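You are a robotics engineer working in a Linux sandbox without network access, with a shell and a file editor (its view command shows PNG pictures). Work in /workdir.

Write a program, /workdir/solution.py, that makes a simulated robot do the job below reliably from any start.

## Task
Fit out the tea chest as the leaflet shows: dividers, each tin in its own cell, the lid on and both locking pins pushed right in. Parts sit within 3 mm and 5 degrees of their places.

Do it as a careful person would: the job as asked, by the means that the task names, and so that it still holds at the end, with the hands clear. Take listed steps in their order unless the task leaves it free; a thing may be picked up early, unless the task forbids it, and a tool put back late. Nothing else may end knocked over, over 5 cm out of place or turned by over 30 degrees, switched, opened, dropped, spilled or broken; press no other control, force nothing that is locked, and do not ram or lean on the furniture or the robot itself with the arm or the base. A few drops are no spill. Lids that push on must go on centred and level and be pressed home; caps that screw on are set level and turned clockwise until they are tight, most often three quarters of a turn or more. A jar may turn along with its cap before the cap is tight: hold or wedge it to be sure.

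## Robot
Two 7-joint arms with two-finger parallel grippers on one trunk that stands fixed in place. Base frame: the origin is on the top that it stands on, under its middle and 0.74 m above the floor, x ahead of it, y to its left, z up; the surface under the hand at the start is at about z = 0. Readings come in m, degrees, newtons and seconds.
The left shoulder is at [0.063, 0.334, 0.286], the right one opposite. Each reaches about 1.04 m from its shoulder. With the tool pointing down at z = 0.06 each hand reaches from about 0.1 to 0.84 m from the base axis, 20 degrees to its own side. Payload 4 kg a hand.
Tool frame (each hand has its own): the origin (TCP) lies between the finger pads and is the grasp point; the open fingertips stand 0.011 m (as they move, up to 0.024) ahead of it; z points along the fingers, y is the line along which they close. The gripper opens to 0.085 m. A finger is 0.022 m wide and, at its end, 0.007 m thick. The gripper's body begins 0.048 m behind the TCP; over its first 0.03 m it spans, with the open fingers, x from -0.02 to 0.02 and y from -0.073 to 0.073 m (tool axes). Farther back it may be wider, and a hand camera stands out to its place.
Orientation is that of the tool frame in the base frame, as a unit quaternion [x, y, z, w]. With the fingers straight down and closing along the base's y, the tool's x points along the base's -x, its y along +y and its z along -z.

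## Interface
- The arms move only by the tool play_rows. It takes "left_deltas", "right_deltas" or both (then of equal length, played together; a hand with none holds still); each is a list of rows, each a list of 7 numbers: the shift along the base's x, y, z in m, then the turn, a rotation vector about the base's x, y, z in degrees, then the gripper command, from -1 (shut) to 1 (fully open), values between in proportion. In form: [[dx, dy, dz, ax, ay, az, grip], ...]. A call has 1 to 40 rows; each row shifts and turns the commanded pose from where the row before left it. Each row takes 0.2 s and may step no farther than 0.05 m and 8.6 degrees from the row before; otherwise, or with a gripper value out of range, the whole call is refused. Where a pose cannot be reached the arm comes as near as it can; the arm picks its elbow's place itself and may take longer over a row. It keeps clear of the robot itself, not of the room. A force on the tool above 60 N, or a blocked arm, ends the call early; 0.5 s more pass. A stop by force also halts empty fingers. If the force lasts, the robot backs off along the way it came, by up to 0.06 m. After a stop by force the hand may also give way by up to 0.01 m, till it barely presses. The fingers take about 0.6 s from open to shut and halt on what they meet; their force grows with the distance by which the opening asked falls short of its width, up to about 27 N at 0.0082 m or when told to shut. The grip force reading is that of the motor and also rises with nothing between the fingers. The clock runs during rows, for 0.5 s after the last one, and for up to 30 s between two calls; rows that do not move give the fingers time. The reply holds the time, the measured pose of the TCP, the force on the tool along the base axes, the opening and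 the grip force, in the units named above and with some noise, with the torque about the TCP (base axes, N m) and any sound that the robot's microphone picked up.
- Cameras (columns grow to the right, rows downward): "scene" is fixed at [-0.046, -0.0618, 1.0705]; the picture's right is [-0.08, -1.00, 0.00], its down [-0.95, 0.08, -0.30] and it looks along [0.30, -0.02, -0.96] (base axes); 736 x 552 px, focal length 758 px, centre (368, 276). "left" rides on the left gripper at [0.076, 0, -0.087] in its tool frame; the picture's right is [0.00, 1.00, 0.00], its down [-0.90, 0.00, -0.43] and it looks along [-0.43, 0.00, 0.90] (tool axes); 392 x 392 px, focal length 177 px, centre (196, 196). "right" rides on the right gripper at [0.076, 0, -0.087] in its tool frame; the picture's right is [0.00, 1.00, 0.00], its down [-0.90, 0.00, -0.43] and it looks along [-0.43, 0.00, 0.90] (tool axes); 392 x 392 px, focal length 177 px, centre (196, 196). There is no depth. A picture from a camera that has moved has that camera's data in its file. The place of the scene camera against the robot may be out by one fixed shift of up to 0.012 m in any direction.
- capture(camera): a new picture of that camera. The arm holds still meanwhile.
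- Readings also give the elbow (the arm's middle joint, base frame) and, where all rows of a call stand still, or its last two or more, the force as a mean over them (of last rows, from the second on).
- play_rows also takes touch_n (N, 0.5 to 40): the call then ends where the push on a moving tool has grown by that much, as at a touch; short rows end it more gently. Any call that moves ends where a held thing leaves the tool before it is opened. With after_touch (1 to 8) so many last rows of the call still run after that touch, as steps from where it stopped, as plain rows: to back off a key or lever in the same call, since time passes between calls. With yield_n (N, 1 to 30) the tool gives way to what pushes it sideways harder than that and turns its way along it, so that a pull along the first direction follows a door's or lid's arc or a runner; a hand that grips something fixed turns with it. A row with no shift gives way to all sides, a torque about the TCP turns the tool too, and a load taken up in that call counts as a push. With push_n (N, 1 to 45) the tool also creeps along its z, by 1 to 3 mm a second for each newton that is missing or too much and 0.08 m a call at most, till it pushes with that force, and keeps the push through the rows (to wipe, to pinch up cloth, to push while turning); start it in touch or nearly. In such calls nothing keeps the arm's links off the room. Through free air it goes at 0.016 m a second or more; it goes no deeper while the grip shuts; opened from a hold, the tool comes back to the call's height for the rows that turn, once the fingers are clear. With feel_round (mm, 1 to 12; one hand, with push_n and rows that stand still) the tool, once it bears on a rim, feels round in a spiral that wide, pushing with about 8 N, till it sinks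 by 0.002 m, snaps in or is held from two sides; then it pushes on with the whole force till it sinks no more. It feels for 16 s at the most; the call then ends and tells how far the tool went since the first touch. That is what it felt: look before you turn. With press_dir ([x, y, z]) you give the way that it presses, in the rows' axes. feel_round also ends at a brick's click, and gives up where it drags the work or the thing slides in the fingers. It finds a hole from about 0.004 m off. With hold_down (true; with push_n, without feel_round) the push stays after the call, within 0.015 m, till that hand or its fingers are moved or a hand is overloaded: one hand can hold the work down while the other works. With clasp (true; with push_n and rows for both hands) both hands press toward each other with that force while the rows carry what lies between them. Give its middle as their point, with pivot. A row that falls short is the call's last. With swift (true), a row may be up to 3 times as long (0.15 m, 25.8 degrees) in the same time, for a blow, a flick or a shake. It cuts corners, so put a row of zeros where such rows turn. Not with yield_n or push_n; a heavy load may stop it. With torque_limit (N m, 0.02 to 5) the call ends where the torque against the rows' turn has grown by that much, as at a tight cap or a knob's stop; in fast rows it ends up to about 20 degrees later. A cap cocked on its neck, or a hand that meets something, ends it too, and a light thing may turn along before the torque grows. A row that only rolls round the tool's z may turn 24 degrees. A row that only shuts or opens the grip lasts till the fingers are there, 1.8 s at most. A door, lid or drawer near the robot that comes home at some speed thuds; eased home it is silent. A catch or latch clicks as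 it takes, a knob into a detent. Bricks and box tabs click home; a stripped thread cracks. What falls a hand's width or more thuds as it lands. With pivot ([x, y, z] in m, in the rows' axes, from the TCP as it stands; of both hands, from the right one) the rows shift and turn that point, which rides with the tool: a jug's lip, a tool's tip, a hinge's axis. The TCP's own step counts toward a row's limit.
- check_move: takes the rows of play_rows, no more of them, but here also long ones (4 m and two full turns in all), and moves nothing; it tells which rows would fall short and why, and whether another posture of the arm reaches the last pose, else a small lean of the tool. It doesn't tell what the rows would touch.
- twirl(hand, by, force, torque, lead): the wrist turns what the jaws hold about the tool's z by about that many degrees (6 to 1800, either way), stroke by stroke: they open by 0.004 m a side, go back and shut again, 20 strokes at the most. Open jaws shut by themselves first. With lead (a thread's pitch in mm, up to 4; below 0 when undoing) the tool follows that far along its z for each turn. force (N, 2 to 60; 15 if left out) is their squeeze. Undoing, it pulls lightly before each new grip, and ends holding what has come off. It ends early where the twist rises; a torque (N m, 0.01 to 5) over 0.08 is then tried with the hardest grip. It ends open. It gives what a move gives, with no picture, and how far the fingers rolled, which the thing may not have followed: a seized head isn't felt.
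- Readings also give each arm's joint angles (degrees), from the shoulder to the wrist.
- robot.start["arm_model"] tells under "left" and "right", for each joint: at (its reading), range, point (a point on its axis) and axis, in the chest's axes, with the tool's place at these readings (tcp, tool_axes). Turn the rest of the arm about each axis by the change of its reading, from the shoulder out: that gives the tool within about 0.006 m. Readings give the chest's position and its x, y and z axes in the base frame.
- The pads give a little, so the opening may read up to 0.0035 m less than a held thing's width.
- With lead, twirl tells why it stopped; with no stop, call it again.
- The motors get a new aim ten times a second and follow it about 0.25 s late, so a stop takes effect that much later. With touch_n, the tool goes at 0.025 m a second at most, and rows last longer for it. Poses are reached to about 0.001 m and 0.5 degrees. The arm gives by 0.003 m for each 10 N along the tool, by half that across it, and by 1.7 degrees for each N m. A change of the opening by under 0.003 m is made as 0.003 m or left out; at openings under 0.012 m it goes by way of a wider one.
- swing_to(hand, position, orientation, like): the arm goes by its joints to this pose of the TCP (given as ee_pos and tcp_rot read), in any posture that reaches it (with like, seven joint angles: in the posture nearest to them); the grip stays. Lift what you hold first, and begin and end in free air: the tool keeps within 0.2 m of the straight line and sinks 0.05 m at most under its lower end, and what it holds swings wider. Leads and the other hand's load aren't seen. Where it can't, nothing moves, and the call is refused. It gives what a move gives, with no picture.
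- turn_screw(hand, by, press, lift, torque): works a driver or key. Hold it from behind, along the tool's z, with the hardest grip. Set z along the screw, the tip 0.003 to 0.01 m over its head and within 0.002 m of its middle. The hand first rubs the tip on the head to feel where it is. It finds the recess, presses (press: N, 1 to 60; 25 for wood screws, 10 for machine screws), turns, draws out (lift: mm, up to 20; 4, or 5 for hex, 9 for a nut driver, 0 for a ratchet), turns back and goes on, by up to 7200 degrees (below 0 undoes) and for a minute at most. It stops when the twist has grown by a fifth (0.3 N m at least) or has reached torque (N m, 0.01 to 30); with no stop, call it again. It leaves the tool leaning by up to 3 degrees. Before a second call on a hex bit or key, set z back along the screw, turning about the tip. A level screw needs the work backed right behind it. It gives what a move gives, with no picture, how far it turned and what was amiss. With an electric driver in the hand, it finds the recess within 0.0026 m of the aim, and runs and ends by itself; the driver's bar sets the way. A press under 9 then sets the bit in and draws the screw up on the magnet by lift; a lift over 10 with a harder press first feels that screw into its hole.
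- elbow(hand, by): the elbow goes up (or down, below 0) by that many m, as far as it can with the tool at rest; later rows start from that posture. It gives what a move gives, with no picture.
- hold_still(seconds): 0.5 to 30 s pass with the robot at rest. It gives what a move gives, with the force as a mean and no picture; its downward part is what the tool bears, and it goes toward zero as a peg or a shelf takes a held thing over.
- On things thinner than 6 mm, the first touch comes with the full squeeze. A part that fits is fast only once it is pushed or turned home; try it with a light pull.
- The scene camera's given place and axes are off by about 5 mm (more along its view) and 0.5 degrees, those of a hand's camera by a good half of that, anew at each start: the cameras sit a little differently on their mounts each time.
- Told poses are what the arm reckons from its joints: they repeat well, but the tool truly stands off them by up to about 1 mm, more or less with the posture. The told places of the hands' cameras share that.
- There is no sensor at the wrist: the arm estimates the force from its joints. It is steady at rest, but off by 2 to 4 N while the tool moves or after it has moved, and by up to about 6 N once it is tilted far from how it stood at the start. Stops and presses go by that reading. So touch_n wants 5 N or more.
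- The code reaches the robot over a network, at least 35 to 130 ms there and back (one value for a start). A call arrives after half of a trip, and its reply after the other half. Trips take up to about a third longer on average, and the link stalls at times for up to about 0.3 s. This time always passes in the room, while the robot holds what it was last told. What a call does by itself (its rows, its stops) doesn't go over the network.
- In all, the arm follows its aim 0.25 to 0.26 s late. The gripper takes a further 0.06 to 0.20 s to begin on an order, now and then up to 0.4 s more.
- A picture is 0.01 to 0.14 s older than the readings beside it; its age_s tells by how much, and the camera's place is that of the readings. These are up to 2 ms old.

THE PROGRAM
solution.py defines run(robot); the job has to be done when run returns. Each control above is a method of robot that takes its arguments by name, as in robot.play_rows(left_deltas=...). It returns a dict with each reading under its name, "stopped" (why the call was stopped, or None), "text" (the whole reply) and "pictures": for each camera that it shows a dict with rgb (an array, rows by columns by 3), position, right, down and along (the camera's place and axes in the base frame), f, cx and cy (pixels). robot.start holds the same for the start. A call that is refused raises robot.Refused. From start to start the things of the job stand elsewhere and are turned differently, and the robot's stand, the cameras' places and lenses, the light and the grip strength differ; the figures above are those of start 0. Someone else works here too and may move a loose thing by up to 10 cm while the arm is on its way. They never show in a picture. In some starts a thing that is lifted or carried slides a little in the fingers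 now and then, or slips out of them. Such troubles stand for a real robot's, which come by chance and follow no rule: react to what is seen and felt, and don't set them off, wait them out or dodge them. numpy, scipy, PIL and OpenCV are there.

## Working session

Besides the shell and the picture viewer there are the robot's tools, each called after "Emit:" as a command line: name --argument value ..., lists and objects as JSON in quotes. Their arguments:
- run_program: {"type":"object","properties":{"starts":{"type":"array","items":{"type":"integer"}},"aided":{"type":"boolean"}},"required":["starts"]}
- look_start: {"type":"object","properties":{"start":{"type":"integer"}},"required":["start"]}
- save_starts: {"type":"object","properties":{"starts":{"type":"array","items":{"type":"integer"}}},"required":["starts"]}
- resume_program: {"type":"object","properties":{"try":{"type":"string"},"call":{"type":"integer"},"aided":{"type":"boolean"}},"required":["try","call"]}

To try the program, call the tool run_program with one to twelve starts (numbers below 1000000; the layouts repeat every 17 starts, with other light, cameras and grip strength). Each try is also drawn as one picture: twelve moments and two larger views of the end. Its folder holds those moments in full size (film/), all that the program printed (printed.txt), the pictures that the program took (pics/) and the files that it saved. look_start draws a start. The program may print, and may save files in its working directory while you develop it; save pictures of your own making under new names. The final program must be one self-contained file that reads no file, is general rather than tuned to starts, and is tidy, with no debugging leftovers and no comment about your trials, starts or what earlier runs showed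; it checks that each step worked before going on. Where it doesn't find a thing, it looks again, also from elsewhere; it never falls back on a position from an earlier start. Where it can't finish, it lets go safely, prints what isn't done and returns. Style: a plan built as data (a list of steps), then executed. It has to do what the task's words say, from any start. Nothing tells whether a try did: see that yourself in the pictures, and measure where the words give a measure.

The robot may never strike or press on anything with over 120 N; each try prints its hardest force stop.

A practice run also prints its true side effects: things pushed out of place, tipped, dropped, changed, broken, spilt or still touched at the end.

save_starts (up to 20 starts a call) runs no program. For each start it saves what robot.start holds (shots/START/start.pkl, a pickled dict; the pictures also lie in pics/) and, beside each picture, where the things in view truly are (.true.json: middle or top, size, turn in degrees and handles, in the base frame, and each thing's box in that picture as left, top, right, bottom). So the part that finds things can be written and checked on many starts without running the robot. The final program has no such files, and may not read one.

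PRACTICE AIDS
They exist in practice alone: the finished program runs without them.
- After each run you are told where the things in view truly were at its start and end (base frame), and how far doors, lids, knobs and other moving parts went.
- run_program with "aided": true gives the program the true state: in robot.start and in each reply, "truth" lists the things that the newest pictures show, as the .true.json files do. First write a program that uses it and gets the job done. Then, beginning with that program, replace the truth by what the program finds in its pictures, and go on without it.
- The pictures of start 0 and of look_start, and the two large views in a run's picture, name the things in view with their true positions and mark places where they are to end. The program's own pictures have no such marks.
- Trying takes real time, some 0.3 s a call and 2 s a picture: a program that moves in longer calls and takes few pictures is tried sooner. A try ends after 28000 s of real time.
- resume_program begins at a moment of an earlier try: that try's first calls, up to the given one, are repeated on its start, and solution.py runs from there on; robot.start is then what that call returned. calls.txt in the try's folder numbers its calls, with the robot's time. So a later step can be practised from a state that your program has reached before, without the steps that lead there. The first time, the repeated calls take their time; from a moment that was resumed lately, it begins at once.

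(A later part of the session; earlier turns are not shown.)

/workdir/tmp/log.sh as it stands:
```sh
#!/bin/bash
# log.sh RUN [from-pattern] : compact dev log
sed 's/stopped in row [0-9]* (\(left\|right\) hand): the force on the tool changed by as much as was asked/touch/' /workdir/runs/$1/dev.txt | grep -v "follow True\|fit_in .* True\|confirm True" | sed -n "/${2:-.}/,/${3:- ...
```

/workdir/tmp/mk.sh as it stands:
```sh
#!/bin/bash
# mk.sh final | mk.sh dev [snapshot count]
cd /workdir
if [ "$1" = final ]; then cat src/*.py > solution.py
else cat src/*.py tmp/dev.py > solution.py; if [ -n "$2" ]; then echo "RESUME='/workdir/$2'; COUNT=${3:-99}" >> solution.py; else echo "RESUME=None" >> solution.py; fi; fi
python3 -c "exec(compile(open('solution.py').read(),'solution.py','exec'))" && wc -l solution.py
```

```bash
cd /workdir && tmp/mk.sh dev && mkdir -p bak/src_run019 && cp src/*.py bak/src_run019/
```

```text
2585 solution.py
```

Emit:
run_program --starts '[17,37,56,40,61,62,30,66]' --aided true

```text
start 17: the program ran to its end; ended at 1622 s after 802 calls; force stops 0; side effects: none; picture: runs/019_start17/film.png
truly, at the start (base frame, m): long divider middle [0.213, -0.365, 0.029], turned -89.0 degrees; short divider middle [0.303, -0.364, 0.029], turned -89.0 degrees; long divider middle [0.258, -0.364, 0.029], turned -89.0 degrees; short divider middle [0.348, -0.363, 0.029], turned -89.0 degrees; red tea tin middle [0.379, -0.479, 0.041], turned -53.0 degrees; blue tea tin middle [0.3, 0.005, 0.019], turned 2.0 degrees; yellow tea tin middle [0.309, -0.477, 0.041], turned 170.0 degrees; green tea tin middle [0.116, 0.064, 0.032], turned -15.0 degrees; black tea tin middle [0.068, -0.452, 0.032], turned 83.0 degrees; orange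 tea tin middle [0.065, 0.132, 0.032], turned 180.0 degrees; purple tea tin middle [0.421, 0.071, 0.041], turned -88.0 degrees; white tea tin middle [0.085, 0.225, 0.032], turned -60.0 degrees; pink tea tin middle [0.356, 0.069, 0.041], turned -88.0 degrees; chest lid middle [0.356, 0.214, 0.044], turned -88.0 degrees; locking pin middle [0.403, -0.33, 0.019], turned 91.0 degrees; locking pin middle [0.404, -0.388, 0.019], turned -89.0 degrees
truly, at the end (base frame, m): chest lid middle [0.284, -0.125, 0.075], turned -90.0 degrees; locking pin middle [0.285, -0.22, 0.048], turned -90.0 degrees; locking pin middle [0.285, -0.03, 0.048], turned 90.0 degrees
The tea chest is fitted out.
calls 802 t 1622 cpu 114 rss 428 real 1407

start 37: the program ran to its end; ended at 1326 s after 622 calls; force stops 0; side effects: none; picture: runs/019_start37/film.png
truly, at the start (base frame, m): long divider middle [0.27, -0.424, 0.029], turned -91.0 degrees; short divider middle [0.36, -0.426, 0.029], turned -91.0 degrees; long divider middle [0.315, -0.425, 0.029], turned -91.0 degrees; short divider middle [0.405, -0.427, 0.029], turned -91.0 degrees; red tea tin middle [0.437, -0.571, 0.041], turned -91.0 degrees; blue tea tin middle [0.324, 0.005, 0.041], turned -90.0 degrees; yellow tea tin middle [0.338, -0.592, 0.041], turned -73.0 degrees; green tea tin middle [0.231, 0.042, 0.041], turned -90.0 degrees; black tea tin middle [0.059, -0.512, 0.032], turned -38.0 degrees; orange tea tin middle [0.09, 0.02, 0.032], turned 120.0 degrees; purple tea tin middle [0.476, 0.005, 0.041], turned -94.0 degrees; white tea tin middle [0.166, 0.174, 0.019], turned -76.0 degrees; pink tea tin middle [0.389, 0.005, 0.041], turned -90.0 degrees; chest lid middle [0.394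, 0.15, 0.044], turned -90.0 degrees; locking pin middle [0.461, -0.397, 0.019], turned 89.0 degrees; locking pin middle [0.459, -0.454, 0.019], turned -91.0 degrees
truly, at the end (base frame, m): chest lid middle [0.334, -0.174, 0.075], turned 90.0 degrees; locking pin middle [0.334, -0.078, 0.048], turned 90.0 degrees
The tea chest is fitted out.
calls 622 t 1326 cpu 100 rss 431 real 1217

start 56: the program ran to its end; ended at 1545 s after 757 calls; force stops 0; side effects: none; picture: runs/019_start56/film.png
truly, at the start (base frame, m): long divider middle [0.251, -0.105, 0.029], turned -88.0 degrees; short divider middle [0.341, -0.102, 0.029], turned -88.0 degrees; long divider middle [0.296, -0.104, 0.029], turned -88.0 degrees; short divider middle [0.386, -0.1, 0.029], turned -88.0 degrees; red tea tin middle [0.441, -0.187, 0.041], turned 32.0 degrees; blue tea tin middle [0.332, 0.326, 0.041], turned -91.0 degrees; yellow tea tin middle [0.332, -0.227, 0.041], turned 143.0 degrees; green tea tin middle [0.267, 0.346, 0.041], turned -91.0 degrees; black tea tin middle [0.239, -0.247, 0.041], turned -53.0 degrees; orange tea tin middle [0.159, 0.334, 0.032], turned 20.0 degrees; purple tea tin middle [0.464, 0.282, 0.038], turned 117.0 degrees; white tea tin middle [0.094, 0.473, 0.032], turned 101.0 degrees; pink tea tin middle [0.397, 0.325, 0.041], turned -91.0 degrees; chest lid middle [0.403, 0.47, 0.044], turned -91.0 degrees; locking pin middle [0.44, -0.066, 0.019], turned 92.0 degrees; locking pin middle [0.442, -0.124, 0.019], turned -88.0 degrees
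truly, at the end (base frame, m): chest lid middle [0.334, 0.126, 0.075], turned -90.0 degrees; locking pin middle [0.333, 0.031, 0.048], turned -90.0 degrees
The tea chest is fitted out.
calls 757 t 1545 cpu 121 rss 426 real 1366

start 40: the program ran to its end; ended at 1447 s after 708 calls; force stops 0; side effects: none; picture: runs/019_start40/film.png
truly, at the start (base frame, m): long divider middle [0.236, -0.125, 0.029], turned -86.0 degrees; short divider middle [0.325, -0.119, 0.029], turned -86.0 degrees; long divider middle [0.281, -0.122, 0.029], turned -86.0 degrees; short divider middle [0.37, -0.117, 0.029], turned -86.0 degrees; red tea tin middle [0.464, -0.31, 0.037], turned -74.0 degrees; blue tea tin middle [0.294, 0.308, 0.041], turned -171.0 degrees; yellow tea tin middle [0.334, -0.262, 0.041], turned -86.0 degrees; green tea tin middle [0.167, 0.291, 0.019], turned 109.0 degrees; black tea tin middle [0.232, -0.262, 0.041], turned 114.0 degrees; orange tea tin middle [0.21, 0.407, 0.038], turned 25.0 degrees; purple tea tin middle [0.461, 0.286, 0.041], turned 31.0 degrees; white tea tin middle [0.24, 0.594, 0.032], turned 59.0 degrees; pink tea tin middle [0.389, 0.305, 0.041], turned -90.0 degrees; chest lid middle [0.397, 0.537, 0.044], turned -96.0 degrees; locking pin middle [0.423, -0.081, 0.019], turned 94.0 degrees; locking pin middle [0.427, -0.139, 0.019], turned -86.0 degrees
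truly, at the end (base frame, m): chest lid middle [0.334, 0.126, 0.075], turned 90.0 degrees; locking pin middle [0.334, 0.031, 0.048], turned -90.0 degrees
The tea chest is fitted out.
calls 707 t 1447 cpu 114 rss 430 real 1292

start 61: the program ran to its end; ended at 1538 s after 745 calls; force stops 0; side effects: none; picture: runs/019_start61/film.png
truly, at the start (base frame, m): long divider middle [0.268, -0.092, 0.029], turned -92.0 degrees; short divider middle [0.358, -0.095, 0.029], turned -92.0 degrees; long divider middle [0.313, -0.093, 0.029], turned -92.0 degrees; short divider middle [0.403, -0.097, 0.029], turned -92.0 degrees; red tea tin middle [0.45, -0.204, 0.041], turned 169.0 degrees; blue tea tin middle [0.324, 0.305, 0.041], turned -90.0 degrees; yellow tea tin middle [0.353, -0.238, 0.041], turned -92.0 degrees; green tea tin middle [0.23, 0.321, 0.041], turned 149.0 degrees; black tea tin middle [0.091, -0.205, 0.032], turned 167.0 degrees; orange tea tin middle [0.268, 0.405, 0.041], turned 14.0 degrees; purple tea tin middle [0.454, 0.305, 0.041], turned -90.0 degrees; white tea tin middle [0.205, 0.501, 0.036], turned 174.0 degrees; pink tea tin middle [0.389, 0.305, 0.041], turned -90.0 degrees; chest lid middle [0.394, 0.45, 0.044], turned -90.0 degrees; locking pin middle [0.46, -0.067, 0.019], turned 88.0 degrees; locking pin middle [0.457, -0.125, 0.019], turned -92.0 degrees
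truly, at the end (base frame, m): chest lid middle [0.334, 0.126, 0.075], turned 90.0 degrees; locking pin middle [0.334, 0.031, 0.048], turned -90.0 degrees
The tea chest is fitted out.
calls 742 t 1538 cpu 108 rss 427 real 1337

start 62: the program ran to its end; ended at 1278 s after 655 calls; force stops 0; side effects: none; picture: runs/019_start62/film.png
truly, at the start (base frame, m): long divider middle [0.241, -0.197, 0.029], turned -90.0 degrees; short divider middle [0.331, -0.198, 0.029], turned -90.0 degrees; long divider middle [0.286, -0.198, 0.029], turned -90.0 degrees; short divider middle [0.376, -0.198, 0.029], turned -90.0 degrees; red tea tin middle [0.427, -0.314, 0.041], turned 99.0 degrees; blue tea tin middle [0.324, 0.205, 0.041], turned -90.0 degrees; yellow tea tin middle [0.331, -0.325, 0.041], turned -130.0 degrees; green tea tin middle [0.167, 0.245, 0.032], turned 92.0 degrees; black tea tin middle [0.241, -0.326, 0.041], turned 127.0 degrees; orange tea tin middle [0.197, 0.345, 0.032], turned -32.0 degrees; purple tea tin middle [0.476, 0.202, 0.041], turned -62.0 degrees; white tea tin middle [0.257, 0.459, 0.038], turned 121.0 degrees; pink tea tin middle [0.389, 0.205, 0.041], turned -90.0 degrees; chest lid middle [0.408, 0.383, 0.044], turned -112.0 degrees; locking pin middle [0.431, -0.167, 0.019], turned 90.0 degrees; locking pin middle [0.43, -0.224, 0.019], turned -90.0 degrees
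truly, at the end (base frame, m): chest lid middle [0.333, 0.026, 0.075], turned 90.0 degrees; locking pin middle [0.333, 0.121, 0.048], turned 90.0 degrees
The tea chest is fitted out.
calls 655 t 1278 cpu 89 rss 425 real 1145

start 30: the program ran to its end; ended at 1415 s after 710 calls; force stops 0; side effects: none; picture: runs/019_start30/film.png
truly, at the start (base frame, m): long divider middle [0.25, -0.197, 0.029], turned -90.0 degrees; short divider middle [0.34, -0.197, 0.029], turned -90.0 degrees; long divider middle [0.295, -0.197, 0.029], turned -90.0 degrees; short divider middle [0.385, -0.196, 0.029], turned -90.0 degrees; red tea tin middle [0.408, -0.365, 0.041], turned -57.0 degrees; blue tea tin middle [0.318, 0.233, 0.041], turned -32.0 degrees; yellow tea tin middle [0.321, -0.351, 0.041], turned -83.0 degrees; green tea tin middle [0.203, 0.233, 0.019], turned -61.0 degrees; black tea tin middle [0.113, -0.209, 0.032], turned 55.0 degrees; orange tea tin middle [0.133, 0.247, 0.032], turned 64.0 degrees; purple tea tin middle [0.466, 0.155, 0.024], turned 92.0 degrees; white tea tin middle [0.262, 0.421, 0.041], turned -163.0 degrees; pink tea tin middle [0.41, 0.242, 0.041], turned -91.0 degrees; chest lid middle [0.418, 0.386, 0.044], turned -91.0 degrees; locking pin middle [0.44, -0.165, 0.019], turned 90.0 degrees; locking pin middle [0.44, -0.222, 0.019], turned -90.0 degrees
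truly, at the end (base frame, m): chest lid middle [0.334, 0.025, 0.075], turned -90.0 degrees; locking pin middle [0.333, 0.121, 0.048], turned 90.0 degrees; locking pin middle [0.333, -0.07, 0.048], turned -90.0 degrees
The tea chest is fitted out.
calls 709 t 1415 cpu 115 rss 425 real 1274

start 66: the program ran to its end; ended at 1619 s after 794 calls; force stops 0; side effects: none; picture: runs/019_start66/film.png
truly, at the start (base frame, m): long divider middle [0.218, -0.375, 0.029], turned -86.0 degrees; short divider middle [0.308, -0.369, 0.029], turned -86.0 degrees; long divider middle [0.263, -0.372, 0.029], turned -86.0 degrees; short divider middle [0.353, -0.365, 0.029], turned -86.0 degrees; red tea tin middle [0.448, -0.589, 0.019], turned -144.0 degrees; blue tea tin middle [0.275, 0.045, 0.041], turned -91.0 degrees; yellow tea tin middle [0.344, -0.517, 0.041], turned 90.0 degrees; green tea tin middle [0.133, 0.097, 0.019], turned -124.0 degrees; black tea tin middle [0.07, -0.438, 0.032], turned 50.0 degrees; orange tea tin middle [0.101, 0.146, 0.032], turned -128.0 degrees; purple tea tin middle [0.405, 0.042, 0.041], turned -91.0 degrees; white tea tin middle [0.166, 0.341, 0.032], turned 2.0 degrees; pink tea tin middle [0.34, 0.044, 0.041], turned -91.0 degrees; chest lid middle [0.348, 0.188, 0.044], turned -91.0 degrees; locking pin middle [0.405, -0.33, 0.019], turned 94.0 degrees; locking pin middle [0.409, -0.387, 0.019], turned -86.0 degrees
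truly, at the end (base frame, m): chest lid middle [0.284, -0.122, 0.075], turned -90.0 degrees; locking pin middle [0.283, -0.217, 0.048], turned -90.0 degrees
The tea chest is fitted out.
calls 793 t 1619 cpu 133 rss 424 real 1423
```

```bash
cd /workdir && python3 tmp/ev.py 019_start{17,37,56,40,61,62,30,66}; for s in 17 37 56 40 61 62 30 66; do echo "== $s"; grep -E "PRINT|SOUND|REFUSED|MAKE ROOM|PRESS|DRAG|stroke False|look failed|choose NONE|route .* None|home=False" runs/019_start$s/dev.txt | cut -c1-150; done
```

```text
019_start17 left pin [1.0, 0.0, -0.6] y0 t7 | right pin [1.0, 0.0, -0.6] y0 t7
019_start37 left pin [-0.0, 1.0, -0.6] y0 t7 | right pin [-0.0, -0.0, -0.6] y0 t7
019_start56 left pin [-0.0, 0.0, -0.6] y0 t7 | right pin [-1.0, 0.0, -0.6] y0 t7
019_start40 left pin [-0.0, 0.0, -0.6] y0 t7 | right pin [-0.0, 0.0, -0.6] y0 t7
019_start61 left pin [-0.0, 0.0, -0.6] y0 t7 | right pin [-0.0, 0.0, -0.6] y0 t7
019_start62 black tin [1.0, -2.0, 0.5] y0 t0! | left pin [-0.0, 0.0, -0.6] y0 t7 | right pin [-0.0, -1.0, -0.6] y0 t7
019_start30 left pin [-1.0, 1.0, -0.6] y0 t7 | right pin [-1.0, 0.0, -0.6] y0 t7
019_start66 purple tin [2.0, -1.0, 0.5] y0 t0! | left pin [1.0, 1.0, -0.6] y0 t7 | right pin [-1.0, 0.0, -0.6] y0 t7
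== 17
[96 233s c35] PRINT back long divider: it slipped out of the fingers
[203 438s c46] PRINT left short divider: it slipped out of the fingers
[210 455s c49] choose left cost 1.7 tilts 0/45 w40 open58 drop0 home=False [360.   0. 220.] y180.0 t45.0 HANDOVER
[247 536s c52] PRINT left short divider: it is no longer where it was
[255 554s c54] choose left cost 1.7 tilts 0/45 w40 open58 drop0 home=False [360.   0. 220.] y0.0 t45.0 HANDOVER
[413 865s c71] choose left cost 5.1 tilts 15/75 w47 open65 drop0 home=False [512.  191.   31.5] y180.0 t0.0 
[535 1100s c85] choose right cost 3.2 tilts 30/30 w37 open55 drop0 home=False [ 422.  -214.    31.5] y90.0 t0.0 
[802 1622s c114] PRINT The tea chest is fitted out.
== 37
[455 962s c82] choose right cost 5.0 tilts 45/45 w47 open65 drop0 home=False [173.1 -98.9  31.5] y135.0 t0.0 
[622 1326s c99] PRINT The tea chest is fitted out.
== 56
[107 236s c35]   stroke False sway 0.0 part-goal [ 0.2  0.2 21.3] F [-2.   0.2  3.2] gap 4.4
[296 628s c62] PRINT yellow tin: it slipped out of the fingers
[346 738s c67]    SOUND ['heard: thud']
[348 741s c67] PRINT blue tin: it slipped out of the fingers
[406 850s c78] choose left cost 2.9 tilts 30/30 w37 open55 drop0 home=False [175.9  97.7  31.5] y90.0 t0.0 
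[534 1084s c91] PRINT pink tin: it slipped out of the fingers
[569 1148s c99] choose left cost 3.3 tilts 30/30 w37 open55 drop0 home=False [460.9 127.7  31.5] y90.0 t0.0 
[609 1227s c104] PRINT white tin: it slipped out of the fingers
[757 1545s c121] PRINT The tea chest is fitted out.
== 40
[204 445s c51] REFUSED swing_to it found no way there; nothing moved
[342 714s c73] choose right cost 0.7 tilts 15/15 w47 open65 drop0 home=False [173.5  96.6  18.5] y180.0 t90.0 
[356 752s c74]    SOUND ['heard: thud']
[358 755s c74] PRINT green tin: it slipped out of the fingers
[366 770s c77] choose right cost 5.2 tilts 30/60 w47 open65 drop0 home=False [173.5   6.6  31.5] y90.0 t0.0 
[423 900s c85] choose left cost 3.0 tilts 22/45 w37 open55 drop0 home=False [503.5 -38.4  31.5] y90.0 t0.0 
[707 1447s c114] PRINT The tea chest is fitted out.
== 61
[48 108s c9] REFUSED swing_to it found no way there; nothing moved
[114 257s c33] REFUSED swing_to it found no way there; nothing moved
[122 278s c35] REFUSED swing_to it found no way there; nothing moved
[172 382s c43] PRINT left short divider: it slipped out of the fingers
[294 636s c56] PRINT yellow tin: it slipped out of the fingers
[301 647s c60] choose right cost 5.8 tilts 15/75 w47 open65 drop0 home=False [175.4 -84.9  31.5] y90.0 t0.0 
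[470 982s c78]    SOUND ['heard: thud']
[472 985s c78] PRINT black tin: it slipped out of the fingers
[481 1005s c82] choose right cost 4.5 tilts 45/45 w47 open65 drop0 home=False [100.4  65.1  31.5] y-45.0 t0.0 
[742 1538s c108] PRINT The tea chest is fitted out.
== 62
[167 325s c37] PRINT left short divider: it slipped out of the fingers
[604 1158s c84] PRINT right pin: it is no longer where it was
[655 1278s c89] PRINT The tea chest is fitted out.
== 30
[330 675s c67] choose right cost 0.1 tilts 0/0 w47 open65 drop0 home=False [174.4  98.2  18.5] y180.0 t90.0 
[356 737s c72] choose left cost 4.3 tilts 45/45 w47 open65 drop0 home=False [174.4  98.2  31.5] y180.0 t0.0 
[476 968s c88] choose right cost 5.1 tilts 45/45 w37 open46 drop0 home=False [459.4 158.2  31.5] y-45.0 t0.0 
[527 1075s c93] REFUSED swing_to it found no way there; nothing moved
[709 1415s c115] PRINT The tea chest is fitted out.
== 66
[245 507s c56] choose right cost 1.0 tilts 0/0 w47 open65 drop0 home=False [499.2 173.1  18.5] y180.0 t90.0 
[270 568s c60] choose left cost 3.8 tilts 45/45 w47 open65 drop0 home=False [424.2 -36.9  31.5] y135.0 t0.0 
[293 614s c62] REFUSED swing_to it found no way there; nothing moved
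[390 808s c82] choose right cost 1.5 tilts 0/0 w47 open65 drop0 home=False [499.2 173.1  18.5] y-0.0 t90.0 
[416 871s c86] choose left cost 3.8 tilts 45/45 w47 open65 drop0 home=False [424.2 -36.9  31.5] y135.0 t0.0 
[505 1056s c97] choose right cost 4.0 tilts 45/45 w47 open65 drop0 home=False [124.2  83.1  31.5] y135.0 t0.0 
[618 1276s c113] choose left cost 2.7 tilts 30/30 w37 open55 drop0 home=False [ 409.2 -201.9   31.5] y90.0 t0.0 
[793 1619s c133] PRINT The tea chest is fitted out.
```

```bash
cd /workdir && tmp/mk.sh dev && echo "INJECT={'divider':.3,'lid':.3,'pin':.95,'tin':.25}; ONLY=None" >> solution.py
```

```text
2585 solution.py
```

Emit:
run_program --starts '[18,19,21,24,26,29,31,59]' --aided true

```text
start 18: the program ran to its end; ended at 2034 s after 990 calls; force stops 0; side effects: none; picture: runs/020_start18/film.png
truly, at the start (base frame, m): long divider middle [0.235, -0.213, 0.029], turned -87.0 degrees; short divider middle [0.325, -0.209, 0.029], turned -87.0 degrees; long divider middle [0.28, -0.211, 0.029], turned -87.0 degrees; short divider middle [0.37, -0.206, 0.029], turned -87.0 degrees; red tea tin middle [0.452, -0.372, 0.041], turned -111.0 degrees; blue tea tin middle [0.321, 0.226, 0.041], turned -86.0 degrees; yellow tea tin middle [0.332, -0.351, 0.041], turned -87.0 degrees; green tea tin middle [0.204, 0.25, 0.037], turned 21.0 degrees; black tea tin middle [0.252, -0.355, 0.041], turned -87.0 degrees; orange tea tin middle [0.249, 0.327, 0.041], turned -86.0 degrees; purple tea tin middle [0.459, 0.211, 0.041], turned 12.0 degrees; white tea tin middle [0.163, 0.35, 0.032], turned 152.0 degrees; pink tea tin middle [0.397, 0.185, 0.037], turned -58.0 degrees; chest lid middle [0.382, 0.375,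 0.044], turned -86.0 degrees; locking pin middle [0.423, -0.172, 0.019], turned 93.0 degrees; locking pin middle [0.426, -0.229, 0.019], turned -87.0 degrees
truly, at the end (base frame, m): chest lid middle [0.334, 0.026, 0.075], turned -90.0 degrees; locking pin middle [0.334, 0.121, 0.048], turned 90.0 degrees
The tea chest is fitted out.
calls 987 t 2034 cpu 228 rss 425 real 1744

start 19: the program ran to its end; ended at 1549 s after 734 calls; force stops 0; side effects: none; picture: runs/020_start19/film.png
truly, at the start (base frame, m): long divider middle [0.267, -0.138, 0.029], turned -98.0 degrees; short divider middle [0.357, -0.151, 0.029], turned -98.0 degrees; long divider middle [0.312, -0.145, 0.029], turned -98.0 degrees; short divider middle [0.401, -0.157, 0.029], turned -98.0 degrees; red tea tin middle [0.494, -0.37, 0.019], turned 84.0 degrees; blue tea tin middle [0.318, 0.287, 0.041], turned -12.0 degrees; yellow tea tin middle [0.356, -0.347, 0.038], turned 131.0 degrees; green tea tin middle [0.158, 0.295, 0.032], turned 44.0 degrees; black tea tin middle [0.194, -0.265, 0.036], turned -147.0 degrees; orange tea tin middle [0.259, 0.401, 0.041], turned -2.0 degrees; purple tea tin middle [0.468, 0.282, 0.041], turned -88.0 degrees; white tea tin middle [0.255, 0.498, 0.041], turned 84.0 degrees; pink tea tin middle [0.403, 0.28, 0.041], turned -88.0 degrees; chest lid middle [0.423, 0.46, 0.044], turned -70.0 degrees; locking pin middle [0.46, -0.133, 0.019], turned 82.0 degrees; locking pin middle [0.452, -0.19, 0.019], turned -98.0 degrees
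truly, at the end (base frame, m): long divider middle [0.356, 0.075, 0.03], turned -90.0 degrees; short divider middle [0.333, 0.047, 0.03], turned 180.0 degrees; long divider middle [0.311, 0.075, 0.03], turned -90.0 degrees; short divider middle [0.333, 0.103, 0.03], turned -180.0 degrees; red tea tin middle [0.379, 0.132, 0.042], turned 90.0 degrees; blue tea tin middle [0.379, 0.073, 0.042], turned 90.0 degrees; yellow tea tin middle [0.378, 0.021, 0.042], turned 90.0 degrees; green tea tin middle [0.334, 0.13, 0.042], turned 90.0 degrees; black tea tin middle [0.335, 0.075, 0.042], turned 90.0 degrees; orange tea tin middle [0.332, 0.02, 0.042], turned 90.0 degrees; purple tea tin middle [0.29, 0.131, 0.042], turned 90.0 degrees; white tea tin middle [0.289, 0.077, 0.042], turned -90.0 degrees; pink tea tin middle [0.29, 0.021, 0.042], turned 90.0 degrees; chest lid middle [0.461, 0.198, 0.068], turned -88.0 degrees; locking pin middle [0.46, -0.133, 0.019], turned 82.0 degrees; locking pin middle [0.452, -0.19, 0.019], turned -98.0 degrees
", line 2407, in fit_in
    print(f"{part.name}: {trouble}")
    ~~~~~^^^^^^^^^^^^^^^^^^^^^^^^^^^
  File "solution.py", line 2562, in print
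    if D.lost==4 and INJECT: D.lost=5; raise RuntimeError('gave up')
                                       ^^^^^^^^^^^^^^^^^^^^^^^^^^^^^
RuntimeError: gave up

calls 734 t 1549 cpu 178 rss 425 real 1334

start 21: the program ran to its end; ended at 2212 s after 875 calls; force stops 0; side effects: none; picture: runs/020_start21/film.png
truly, at the start (base frame, m): long divider middle [0.186, -0.259, 0.029], turned -87.0 degrees; short divider middle [0.276, -0.255, 0.029], turned -87.0 degrees; long divider middle [0.231, -0.257, 0.029], turned -87.0 degrees; short divider middle [0.321, -0.252, 0.029], turned -87.0 degrees; red tea tin middle [0.389, -0.397, 0.041], turned -60.0 degrees; blue tea tin middle [0.259, 0.158, 0.041], turned 28.0 degrees; yellow tea tin middle [0.283, -0.397, 0.041], turned -87.0 degrees; green tea tin middle [0.083, 0.163, 0.032], turned -160.0 degrees; black tea tin middle [0.136, -0.409, 0.036], turned 20.0 degrees; orange tea tin middle [0.154, 0.277, 0.036], turned -159.0 degrees; purple tea tin middle [0.417, 0.13, 0.041], turned -146.0 degrees; white tea tin middle [0.046, 0.232, 0.032], turned -71.0 degrees; pink tea tin middle [0.339, 0.155, 0.041], turned -90.0 degrees; chest lid middle [0.344, 0.3, 0.044], turned -90.0 degrees; locking pin middle [0.374, -0.218, 0.019], turned 93.0 degrees; locking pin middle [0.377, -0.276, 0.019], turned -87.0 degrees
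truly, at the end (base frame, m): long divider middle [0.307, -0.025, 0.03], turned -90.0 degrees; short divider middle [0.284, 0.002, 0.03], turned 0.0 degrees; long divider middle [0.262, -0.025, 0.03], turned -90.0 degrees; short divider middle [0.284, -0.053, 0.03], turned -180.0 degrees; red tea tin middle [0.329, 0.028, 0.042], turned 90.0 degrees; blue tea tin middle [0.329, -0.025, 0.042], turned -90.0 degrees; yellow tea tin middle [0.33, -0.079, 0.042], turned -90.0 degrees; green tea tin middle [0.283, 0.03, 0.042], turned 90.0 degrees; orange tea tin middle [0.285, -0.081, 0.042], turned -89.0 degrees; purple tea tin middle [0.417, 0.13, 0.041], turned -146.0 degrees; white tea tin middle [0.046, 0.232, 0.032], turned -71.0 degrees; pink tea tin middle [0.344, 0.175, 0.041], turned -102.0 degrees; chest lid middle [0.344, 0.3, 0.044], turned -90.0 degrees; locking pin middle [0.374, -0.218, 0.019], turned 93.0 degrees; locking pin middle [0.377, -0.276, 0.019], turned -87.0 degrees
Not done: black tin, purple tin, pink tin, white tin, lid, left pin, right pin
calls 875 t 2212 cpu 475 rss 426 real 2014

start 24: the program ran to its end; ended at 1857 s after 878 calls; force stops 0; side effects: none; picture: runs/020_start24/film.png
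truly, at the start (base frame, m): long divider middle [0.248, -0.104, 0.029], turned -94.0 degrees; short divider middle [0.338, -0.11, 0.029], turned -94.0 degrees; long divider middle [0.293, -0.107, 0.029], turned -94.0 degrees; short divider middle [0.383, -0.113, 0.029], turned -94.0 degrees; red tea tin middle [0.469, -0.309, 0.037], turned -29.0 degrees; blue tea tin middle [0.289, 0.296, 0.041], turned -94.0 degrees; yellow tea tin middle [0.304, -0.268, 0.041], turned -15.0 degrees; green tea tin middle [0.23, 0.329, 0.041], turned -102.0 degrees; black tea tin middle [0.248, -0.247, 0.041], turned -94.0 degrees; orange tea tin middle [0.172, 0.426, 0.032], turned 38.0 degrees; purple tea tin middle [0.468, 0.292, 0.041], turned -155.0 degrees; white tea tin middle [0.17, 0.497, 0.032], turned -174.0 degrees; pink tea tin middle [0.361, 0.296, 0.041], turned -66.0 degrees; chest lid middle [0.419, 0.47, 0.044], turned 125.0 degrees; locking pin middle [0.44, -0.086, 0.019], turned 86.0 degrees; locking pin middle [0.436, -0.143, 0.019], turned -94.0 degrees
truly, at the end (base frame, m): long divider middle [0.311, 0.125, 0.03], turned -90.0 degrees; short divider middle [0.333, 0.152, 0.03], turned -180.0 degrees; long divider middle [0.356, 0.125, 0.03], turned -90.0 degrees; short divider middle [0.334, 0.098, 0.03], turned -180.0 degrees; red tea tin middle [0.379, 0.18, 0.042], turned -90.0 degrees; blue tea tin middle [0.38, 0.125, 0.042], turned -89.0 degrees; yellow tea tin middle [0.38, 0.071, 0.042], turned 89.0 degrees; green tea tin middle [0.333, 0.181, 0.042], turned 90.0 degrees; black tea tin middle [0.334, 0.126, 0.042], turned -90.0 degrees; orange tea tin middle [0.335, 0.071, 0.042], turned -89.0 degrees; purple tea tin middle [0.289,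 0.18, 0.042], turned -90.0 degrees; white tea tin middle [0.289, 0.125, 0.042], turned 90.0 degrees; pink tea tin middle [0.289, 0.071, 0.042], turned 90.0 degrees; chest lid middle [0.442, 0.297, 0.075], turned 111.0 degrees; locking pin middle [0.44, -0.086, 0.019], turned 86.0 degrees; locking pin middle [0.436, -0.143, 0.019], turned -94.0 degrees
", line 2407, in fit_in
    print(f"{part.name}: {trouble}")
    ~~~~~^^^^^^^^^^^^^^^^^^^^^^^^^^^
  File "solution.py", line 2562, in print
    if D.lost==4 and INJECT: D.lost=5; raise RuntimeError('gave up')
                                       ^^^^^^^^^^^^^^^^^^^^^^^^^^^^^
RuntimeError: gave up

calls 878 t 1857 cpu 266 rss 426 real 1592

start 26: the program ran to its end; ended at 1167 s after 497 calls; force stops 0; side effects: none; picture: runs/020_start26/film.png
truly, at the start (base frame, m): long divider middle [0.172, -0.233, 0.029], turned -86.0 degrees; short divider middle [0.262, -0.226, 0.029], turned -86.0 degrees; long divider middle [0.217, -0.229, 0.029], turned -86.0 degrees; short divider middle [0.306, -0.223, 0.029], turned -86.0 degrees; red tea tin middle [0.382, -0.38, 0.041], turned 46.0 degrees; blue tea tin middle [0.237, 0.173, 0.037], turned -138.0 degrees; yellow tea tin middle [0.276, -0.324, 0.041], turned -172.0 degrees; green tea tin middle [0.171, 0.238, 0.041], turned -90.0 degrees; black tea tin middle [-0.025, -0.238, 0.032], turned 66.0 degrees; orange tea tin middle [0.095, 0.23, 0.032], turned -8.0 degrees; purple tea tin middle [0.385, 0.21, 0.041], turned 100.0 degrees; pink tea tin middle [0.301, 0.217, 0.041], turned -90.0 degrees; chest lid middle [0.307, 0.362, 0.044], turned -90.0 degrees; locking pin middle [0.359, -0.187, 0.019], turned 94.0 degrees; locking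 pin middle [0.363, -0.244, 0.019], turned -86.0 degrees; leaflet middle [0.521, 0.048, 0.133], turned -91.0 degrees
truly, at the end (base frame, m): long divider middle [0.256, 0.025, 0.03], turned -90.0 degrees; short divider middle [0.234, 0.052, 0.03], turned -180.0 degrees; long divider middle [0.211, 0.024, 0.03], turned -90.0 degrees; short divider middle [0.234, -0.003, 0.03], turned -180.0 degrees; red tea tin middle [0.409, -0.159, 0.038], turned 7.0 degrees; blue tea tin middle [0.237, 0.173, 0.037], turned -138.0 degrees; yellow tea tin middle [0.276, -0.324, 0.041], turned -172.0 degrees; green tea tin middle [0.171, 0.238, 0.041], turned -90.0 degrees; black tea tin middle [-0.025, -0.238, 0.032], turned 66.0 degrees; orange tea tin middle [0.095, 0.23, 0.032], turned -8.0 degrees; purple tea tin middle [0.385, 0.21, 0.041], turned 100.0 degrees; white tea tin middle [0.116, 0.416, 0.036], turned 36.0 degrees; pink tea tin middle [0.301, 0.217, 0.041], turned -90.0 degrees; chest lid middle [0.307, 0.362, 0.044], turned -90.0 degrees; locking pin middle [0.359, -0.187, 0.019], turned 94.0 degrees; locking pin middle [0.363, -0.244, 0.019], turned -86.0 degrees
", line 2407, in fit_in
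    print(f"{part.name}: {trouble}")
    ~~~~~^^^^^^^^^^^^^^^^^^^^^^^^^^^
  File "solution.py", line 2562, in print
    if D.lost==4 and INJECT: D.lost=5; raise RuntimeError('gave up')
                                       ^^^^^^^^^^^^^^^^^^^^^^^^^^^^^
RuntimeError: gave up

calls 497 t 1167 cpu 189 rss 426 real 1034

start 29: the program ran to its end; ended at 2038 s after 936 calls; force stops 0; side effects: none; picture: runs/020_start29/film.png
truly, at the start (base frame, m): long divider middle [0.263, -0.404, 0.029], turned -92.0 degrees; short divider middle [0.353, -0.407, 0.029], turned -92.0 degrees; long divider middle [0.308, -0.405, 0.029], turned -92.0 degrees; short divider middle [0.398, -0.409, 0.029], turned -92.0 degrees; red tea tin middle [0.449, -0.54, 0.041], turned -135.0 degrees; blue tea tin middle [0.324, 0.005, 0.041], turned -90.0 degrees; yellow tea tin middle [0.347, -0.55, 0.041], turned -92.0 degrees; green tea tin middle [0.211, 0.042, 0.037], turned -50.0 degrees; black tea tin middle [0.058, -0.431, 0.032], turned -8.0 degrees; orange tea tin middle [0.127, 0.098, 0.032], turned 165.0 degrees; purple tea tin middle [0.453, -0.024, 0.041], turned 39.0 degrees; white tea tin middle [0.196, 0.283, 0.019], turned 46.0 degrees; pink tea tin middle [0.389, 0.005, 0.041], turned -90.0 degrees; chest lid middle [0.37, 0.166, 0.044], turned 91.0 degrees; locking pin middle [0.454, -0.379, 0.019], turned 88.0 degrees; locking pin middle [0.452, -0.437, 0.019], turned -92.0 degrees
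truly, at the end (base frame, m): chest lid middle [0.335, -0.173, 0.075], turned 90.0 degrees; locking pin middle [0.335, -0.269, 0.048], turned -90.0 degrees; locking pin middle [0.335, -0.077, 0.048], turned 90.0 degrees
The tea chest is fitted out.
calls 932 t 2038 cpu 170 rss 430 real 1675

start 31: the program ran to its end; ended at 1711 s after 835 calls; force stops 0; side effects: none; picture: runs/020_start31/film.png
truly, at the start (base frame, m): long divider middle [0.27, -0.433, 0.029], turned -87.0 degrees; short divider middle [0.36, -0.429, 0.029], turned -87.0 degrees; long divider middle [0.315, -0.431, 0.029], turned -87.0 degrees; short divider middle [0.405, -0.427, 0.029], turned -87.0 degrees; red tea tin middle [0.482, -0.532, 0.041], turned 28.0 degrees; blue tea tin middle [0.329, 0.016, 0.041], turned -89.0 degrees; yellow tea tin middle [0.38, -0.538, 0.041], turned 49.0 degrees; green tea tin middle [0.263, 0.035, 0.041], turned -89.0 degrees; black tea tin middle [0.17, -0.499, 0.032], turned 45.0 degrees; orange tea tin middle [0.154, 0.063, 0.032], turned -14.0 degrees; purple tea tin middle [0.466, -0.012, 0.041], turned 13.0 degrees; white tea tin middle [0.099, 0.197, 0.032], turned 79.0 degrees; pink tea tin middle [0.394, 0.016, 0.041], turned -89.0 degrees; chest lid middle [0.431, 0.178, 0.044], turned 23.0 degrees; locking pin middle [0.458, -0.392, 0.019], turned 93.0 degrees; locking pin middle [0.461, -0.45, 0.019], turned -87.0 degrees
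truly, at the end (base frame, m): chest lid middle [0.335, -0.175, 0.075], turned -90.0 degrees; locking pin middle [0.335, -0.27, 0.048], turned -90.0 degrees; locking pin middle [0.335, -0.08, 0.048], turned 89.0 degrees
The tea chest is fitted out.
calls 835 t 1711 cpu 128 rss 429 real 1448

start 59: the program ran to its end; ended at 2203 s after 940 calls; force stops 0; side effects: none; picture: runs/020_start59/film.png
truly, at the start (base frame, m): long divider middle [0.163, -0.311, 0.029], turned -92.0 degrees; short divider middle [0.253, -0.313, 0.029], turned -92.0 degrees; long divider middle [0.208, -0.312, 0.029], turned -92.0 degrees; short divider middle [0.298, -0.315, 0.029], turned -92.0 degrees; red tea tin middle [0.364, -0.399, 0.041], turned 33.0 degrees; blue tea tin middle [0.224, 0.105, 0.041], turned -90.0 degrees; yellow tea tin middle [0.221, -0.491, 0.041], turned -88.0 degrees; green tea tin middle [0.146, 0.126, 0.041], turned -169.0 degrees; black tea tin middle [0.156, -0.438, 0.041], turned -146.0 degrees; orange tea tin middle [0.067, 0.221, 0.019], turned -80.0 degrees; purple tea tin middle [0.405, 0.112, 0.034], turned -70.0 degrees; white tea tin middle [0.001, 0.211, 0.032], turned -22.0 degrees; pink tea tin middle [0.294, 0.047, 0.035], turned 179.0 degrees; chest lid middle [0.294, 0.25, 0.044], turned -90.0 degrees; locking pin middle [0.354, -0.285, 0.019], turned 88.0 degrees; locking pin middle [0.352, -0.342, 0.019], turned -92.0 degrees
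truly, at the end (base frame, m): long divider middle [0.212, -0.075, 0.03], turned 90.0 degrees; short divider middle [0.235, -0.048, 0.03], turned 180.0 degrees; long divider middle [0.257, -0.075, 0.03], turned -90.0 degrees; short divider middle [0.234, -0.102, 0.03], turned 180.0 degrees; red tea tin middle [0.279, -0.02, 0.042], turned -90.0 degrees; blue tea tin middle [0.279, -0.076, 0.042], turned 90.0 degrees; yellow tea tin middle [0.279, -0.131, 0.042], turned 90.0 degrees; green tea tin middle [0.236, -0.021, 0.042], turned 90.0 degrees; black tea tin middle [0.234, -0.074, 0.042], turned -90.0 degrees; orange tea tin middle [0.234, -0.13, 0.042], turned 90.0 degrees; purple tea tin middle [0.405, 0.112, 0.034], turned -70.0 degrees; white tea tin middle [-0.002, 0.21, 0.032], turned -25.0 degrees; pink tea tin middle [0.294, 0.047, 0.035], turned 179.0 degrees; chest lid middle [0.294, 0.25, 0.044], turned -90.0 degrees; locking pin middle [0.36, -0.282, 0.022], turned -1.0 degrees; tea chest middle [0.234, -0.075, 0.029], turned -90.0 degrees
", line 2407, in fit_in
    print(f"{part.name}: {trouble}")
    ~~~~~^^^^^^^^^^^^^^^^^^^^^^^^^^^
  File "solution.py", line 2562, in print
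    if D.lost==4 and INJECT: D.lost=5; raise RuntimeError('gave up')
                                       ^^^^^^^^^^^^^^^^^^^^^^^^^^^^^
RuntimeError: gave up

calls 939 t 2203 cpu 292 rss 427 real 1852
```

```bash
cd /workdir; for s in 19 24; do echo "== $s"; W=160 tmp/log.sh 020_start$s "===== lid" | grep -v "survey .*pin\|flat" | head -30; done
```

```text
== 19
[609 1265s c108] ===== lid
[613 1271s c109] locate [423.5 460.7   8.9] y20.2 t0.0 2 views merit 0.65 | truth d=[ 0.5  0.7 -0.1] y-70.0 t0
[613 1271s c109] choose left cost 0.3 tilts 0/0 w26 open52 drop0 home=True [333.9  76.   40. ] y0.2 t0.0 
[621 1281s c110] grasped gap 26.0 held-nominal [0.1 0.  0.4] | truth d=[ 0.3  0.1 -0.1] y-70.0 t0
[624 1288s c110] INJECTED DROP [415.4 200.5 105.9] y7.7 t0.1
[626 1290s c110] RECOVER Slipped('it slipped out of the fingers')
[628 1293s c110] PRINT lid: it slipped out of the fingers
[658 1351s c117]   chest moved [ 1.  -0.1] -0.1 10 views
[658 1351s c130]   survey lid None
[658 1351s c130] PRINT lid: it is nowhere to be seen
[683 1423s c134]   chest moved [-0.1  1.5] 0.0 10 views
[683 1423s c148]   survey lid None
[683 1423s c148] PRINT lid: it is nowhere to be seen
[707 1485s c152]   chest moved [ 0.  -1.1] -0.1 10 views
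[707 1485s c159]   survey lid None
[707 1485s c159] PRINT lid: it is nowhere to be seen
[734 1549s c178]   survey lid None
[734 1549s c178] PRINT lid: it is nowhere to be seen
[734 1549s c178] Traceback (most recent call last):
  File "solution.py", line 2404, in fit_in
    if self.attempt(part):
       ~~~~~~~~~~~~^^^^^^
  File "solution.py", line 2381, in attempt
    views = bench.locate(part)
  File "solution.py", line 2473, in g
    r=f(self,*a,**k)
  File "solution.py", line 1642, in locate
    raise Setback("it is nowhere to be seen")
<run_path>.Setback: it is nowhere to be seen

== 24
[558 1101s c89] ===== lid
[562 1109s c90] locate [418.1 469.8   8.9] y34.7 t0.0 2 views merit 0.58 | truth d=[-0.9 -0.2 -0.1] y125.0 t0
[562 1109s c90] choose left cost 0.2 tilts 0/0 w26 open52 drop0 home=True [333.6 125.5  40. ] y-0.0 t0.0 
[569 1122s c90] grasped gap 26.0 held-nominal [ 0.4  0.  -0.1] | truth d=[-0.6 -0.6 -0.1] y125.0 t0
[572 1128s c91] INJECTED DROP [421.5 288.6 106.6] y18.1 t0.1
[574 1130s c91] RECOVER Slipped('it slipped out of the fingers')
[576 1133s c91] PRINT lid: it slipped out of the fingers
[606 1188s c98]   chest moved [ 1.1 -1.2] 0.0 10 views
[606 1188s c114]   survey lid [397.3 269.6  65. ] y112.9 t12.7
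[638 1271s c120]   chest moved [-0.6  1.5] -0.0 10 views
[638 1271s c134]   survey lid [404.  364.5  35.7] y19.2 t19.4
[668 1344s c140]   chest moved [-0.8 -1.3] 0.2 10 views
[668 1344s c147]   survey lid [345.3 114.3  62.5] y90.5 t6.1
[672 1361s c148] PRINT lid: no two views of it agree
[678 1369s c150]   chest moved [0.9 2.1] -0.2 3 views
[704 1432s c155]   chest moved [-0.  -1.6] 0.2 10 views
[704 1432s c169]   survey lid None
[704 1432s c169] PRINT lid: it is nowhere to be seen
[729 1498s c173]   chest moved [-0.9  0.4] -0.1 10 views
[729 1498s c183]   survey lid [410.5 132.3  48.6] y88.7 t10.0
[734 1518s c184]   chest moved [-1.  -0.4] -0.0 2 views
[759 1575s c190]   chest moved [ 1.8 -1.4] -0.1 10 views
[759 1575s c204]   survey lid [403.2 366.7  35.1] y18.9 t19.5
[767 1610s c207] locate [403.6 366.4  34.3] y18.8 t19.1 3 views merit 0.15 | truth d=[-29.3  76.4  -7.6] y111.0 t19
[767 1610s c207] choose left cost 1.3 tilts 19/0 w26 open52 drop0 home=True [333.9 124.1  40. ] y-0.1 t0.0 
[775 1622s c207] RECOVER Setback('the fingers shut to 0.0 mm on it')
[777 1625s c207] PRINT lid: the fingers shut to 0.0 mm on it
[784 1644s c210] locate [406.4 358.8  35.4] y18.6 t19.0 3 views merit 0.17 | truth d=[-26.7  68.9  -6.5] y111.0 t19
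[784 1644s c210] choose left cost 1.8 tilts 19/0 w26 open52 drop0 home=True [333.9 124.1  40. ] y-0.1 t0.0 
[792 1662s c210] RECOVER Setback('the fingers shut to 0.0 mm on it')
```

```bash
cd /workdir && echo "== 21"; W=160 tmp/log.sh 020_start21 "===== black tin" | grep -v "survey .*\(pin\|lid\|purple\|white\)\|flat" | head -30;  echo "== 26"; W=160 tmp/log.sh 020_start26 "===== red tin" | grep -v "survey .*\(pin\|lid\|purple\|white\|blue\|green\|orange\|black\|yellow\)\|flat" | head -30
```

```text
== 21
[533 1158s c84] ===== black tin
[538 1171s c85] locate [ 136.3 -408.5   37. ] y19.1 t13.7 2 views merit 0.44 | truth d=[0.3 0.5 1. ] y20.0 t14
[538 1171s c88] choose right cost 6.1 tilts 46/60 w37 open55 drop0 home=False [136.3  94.6  31.5] y0.0 t0.0 
[546 1193s c89] grasped gap 37.1 held-nominal [-0.1  0.  -0.6] | truth d=[0.3 0.4 1.1] y20.0 t14
[548 1197s c89] INJECTED DROP [ 136.6 -408.4  143.4] y19.0 t13.9
[549 1199s c89]    SOUND ['heard: thud']
[550 1201s c89] RECOVER Slipped('it slipped out of the fingers')
[552 1204s c89] PRINT black tin: it slipped out of the fingers
[559 1219s c93]   route right None
[564 1236s c95] locate [  74.7 -467.7   18.5] y94.7 t90.0 3 views merit 0.32 | truth d=[-0.3  0.3 -0.5] y-86.0 t90
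[564 1236s c98] choose right cost 5.3 tilts 45/45 w47 open65 drop0 home=False [421.3 -25.4  31.5] y-135.0 t0.0 
[571 1251s c98] grasped gap 47.2 held-nominal [ 0.   0.2 -0.2] | truth d=[ 0.2  1.  -0.5] y-86.0 t90
[573 1254s c102]   route right None
[573 1254s c102] RECOVER Setback('the right arm finds no way there')
[573 1254s c106]   route right None
[577 1271s c106] PRINT black tin: the right arm finds no way there
[585 1287s c107] locate [  76.  -467.5   18.5] y94.0 t90.0 2 views merit 0.42 | truth d=[ 0.  -0.5 -0.5] y-86.0 t90
[585 1287s c110] choose right cost 6.2 tilts 45/45 w47 open65 drop0 home=False [136.3  94.6  31.5] y90.0 t0.0 
[595 1312s c110] grasped gap 47.2 held-nominal [0.  0.5 0.6] | truth d=[ 1.5 -0.2 -0.5] y-86.0 t90
[597 1316s c116]   route right None
[597 1316s c116] RECOVER Setback('the right arm finds no way there')
[597 1316s c121]   route right None
[601 1336s c121] PRINT black tin: the right arm finds no way there
[609 1352s c122] locate [  76.3 -467.6   18.5] y94.2 t90.0 2 views merit 0.42 | truth d=[ 0.3 -0.6 -0.5] y-86.0 t90
[609 1352s c125] choose right cost 7.8 tilts 45/45 w47 open65 drop0 home=False [421.3 -25.4  31.5] y-135.0 t0.0 
[619 1377s c126] grasped gap 47.2 held-nominal [0.  0.4 0.2] | truth d=[ 1.5  0.4 -0.5] y-86.0 t90
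[621 1380s c131]   route right None
[621 1380s c131] RECOVER Setback('the right arm finds no way there')
[621 1380s c136]   route right None
[625 1400s c136] PRINT black tin: the right arm finds no way there
== 26
[307 665s c56] ===== red tin
[314 680s c57] locate [ 381.6 -380.9   40.4] y46.5 t0.0 2 views merit 0.51 | truth d=[-0.4 -0.9 -0.6] y46.0 t0
[314 680s c57] choose right cost 0.6 tilts 0/0 w37 open55 drop0 home=True [278.7  80.1  41.5] y-90.0 t0.0 
[322 692s c57] grasped gap 36.7 held-nominal [0.1 0.  0.5] | truth d=[-0.4 -0.8 -0.7] y46.0 t0
[325 702s c58] INJECTED DROP [ 417.3 -160.4  141. ] y-19.2 t0.4
[327 705s c58] RECOVER Slipped('it slipped out of the fingers')
[329 708s c58] PRINT red tin: it slipped out of the fingers
[369 792s c63]   chest moved [ 0.7 -0.9] -0.1 10 views
[369 792s c87]   survey red tin None
[369 792s c87] PRINT red tin: it is nowhere to be seen
[392 864s c92]   route right None
[392 864s c93]   route right None
[392 864s c94]   route right 4
[400 888s c113]   survey red tin [ 392.8 -179.8   45.8] y127.2 t70.4
[438 996s c139]   survey red tin None
[438 996s c139] PRINT red tin: it is nowhere to be seen
[469 1082s c168]   survey red tin None
[469 1082s c168] PRINT red tin: it is nowhere to be seen
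[497 1167s c189]   survey red tin None
[497 1167s c189] PRINT red tin: it is nowhere to be seen
[497 1167s c189] Traceback (most recent call last):
  File "solution.py", line 2404, in fit_in
    if self.attempt(part):
       ~~~~~~~~~~~~^^^^^^
  File "solution.py", line 2381, in attempt
    views = bench.locate(part)
  File "solution.py", line 2473, in g
    r=f(self,*a,**k)
  File "solution.py", line 1642, in locate
    raise Setback("it is nowhere to be seen")
```

```bash
cd /workdir && echo "== 59"; W=160 tmp/log.sh 020_start59 "===== purple tin" | grep -v "survey .*\(lid\|white\)\|flat" | head -40; grep -n "INJECTED\|SOUND\|PRINT" runs/020_start59/dev.txt | cut -c1-140
```

```text
== 59
[789 1799s c177] ===== purple tin
[822 1861s c206]   survey purple tin [398.   78.2  54.3] y143.6 t34.3
[822 1861s c206]   survey pink tin [293.8  46.3  36.4] y180.0 t39.3
[822 1861s c206]   survey left pin [ 351.8 -327.7   14.8] y-84.1 t0.0
[822 1861s c206]   survey right pin [ 357.8 -281.2   18.8] y-0.5 t0.0
[854 1956s c213]   chest moved [-0.9 -0.6] 0.1 10 views
[854 1956s c231]   survey purple tin None
[854 1956s c231]   survey pink tin [293.2  46.7  36.4] y0.1 t39.3
[854 1956s c231]   survey left pin [ 351.9 -335.4   12. ] y23.5 t90.0
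[854 1956s c231]   survey right pin [ 317.1 -131.5    5.8] y98.4 t0.0
[854 1956s c231] PRINT purple tin: it is nowhere to be seen
[884 2048s c252]   survey purple tin None
[884 2048s c252]   survey pink tin [293.3  46.7  36.1] y-0.3 t39.2
[884 2048s c252]   survey left pin [ 461.5 -352.7   19. ] y77.0 t0.0
[884 2048s c252]   survey right pin [ 359.1 -281.3   18.7] y-1.4 t0.0
[884 2048s c252] PRINT purple tin: it is nowhere to be seen
[914 2133s c273]   survey purple tin None
[914 2133s c273]   survey pink tin [294.1  46.8  36.4] y178.5 t39.1
[914 2133s c273]   survey left pin [ 352.  -327.9   14.8] y-84.6 t0.0
[914 2133s c273]   survey right pin [ 357.9 -281.3   18.8] y0.4 t0.0
[914 2133s c273] PRINT purple tin: it is nowhere to be seen
[939 2203s c277]   chest moved [-1.  0.] -0.0 10 views
[939 2203s c292]   survey purple tin None
[939 2203s c292]   survey pink tin [293.8  47.2  36.5] y-0.5 t39.7
[939 2203s c292]   survey left pin [ 352.3 -328.3   14.8] y-84.8 t0.0
[939 2203s c292]   survey right pin [ 358.4 -283.6   18.8] y-0.7 t0.0
[939 2203s c292] PRINT purple tin: it is nowhere to be seen
[939 2203s c292] Traceback (most recent call last):
  File "solution.py", line 2404, in fit_in
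    if self.attempt(part):
       ~~~~~~~~~~~~^^^^^^
  File "solution.py", line 2381, in attempt
    views = bench.locate(part)
  File "solution.py", line 2473, in g
    r=f(self,*a,**k)
  File "solution.py", line 1642, in locate
    raise Setback("it is nowhere to be seen")
<run_path>.Setback: it is nowhere to be seen

During handling of the above exception, another exception occurred:
60:[235 548s c53] INJECTED DROP [ 283.  -255.4  132.3] y54.5 t0.2
61:[236 549s c53]    SOUND ['heard: thud']
63:[239 554s c53] PRINT right short divider: it slipped out of the fingers
89:[350 777s c64] INJECTED DROP [ 309.1 -360.   136.2] y90.9 t2.1
90:[351 778s c64]    SOUND ['heard: thud']
92:[354 783s c64] PRINT yellow tin: it slipped out of the fingers
136:[528 1169s c95] INJECTED DROP [ 68.1 219.8 125.6] y100.3 t89.9
137:[529 1172s c95]    SOUND ['heard: thud']
139:[532 1177s c95] PRINT orange tin: it slipped out of the fingers
161:[625 1453s c139] PRINT orange tin: it slipped out of the fingers
174:[676 1561s c148] INJECTED DROP [ 242.8 -397.2  149.5] y27.5 t5.4
175:[677 1562s c148]    SOUND ['heard: thud']
177:[680 1567s c148] PRINT black tin: it slipped out of the fingers
182:[701 1603s c153]    SOUND ['heard: thud']
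184:[703 1606s c153] PRINT black tin: it slipped out of the fingers
220:[854 1956s c231] PRINT purple tin: it is nowhere to be seen
228:[884 2048s c252] PRINT purple tin: it is nowhere to be seen
236:[914 2133s c273] PRINT purple tin: it is nowhere to be seen
245:[939 2203s c292] PRINT purple tin: it is nowhere to be seen
```

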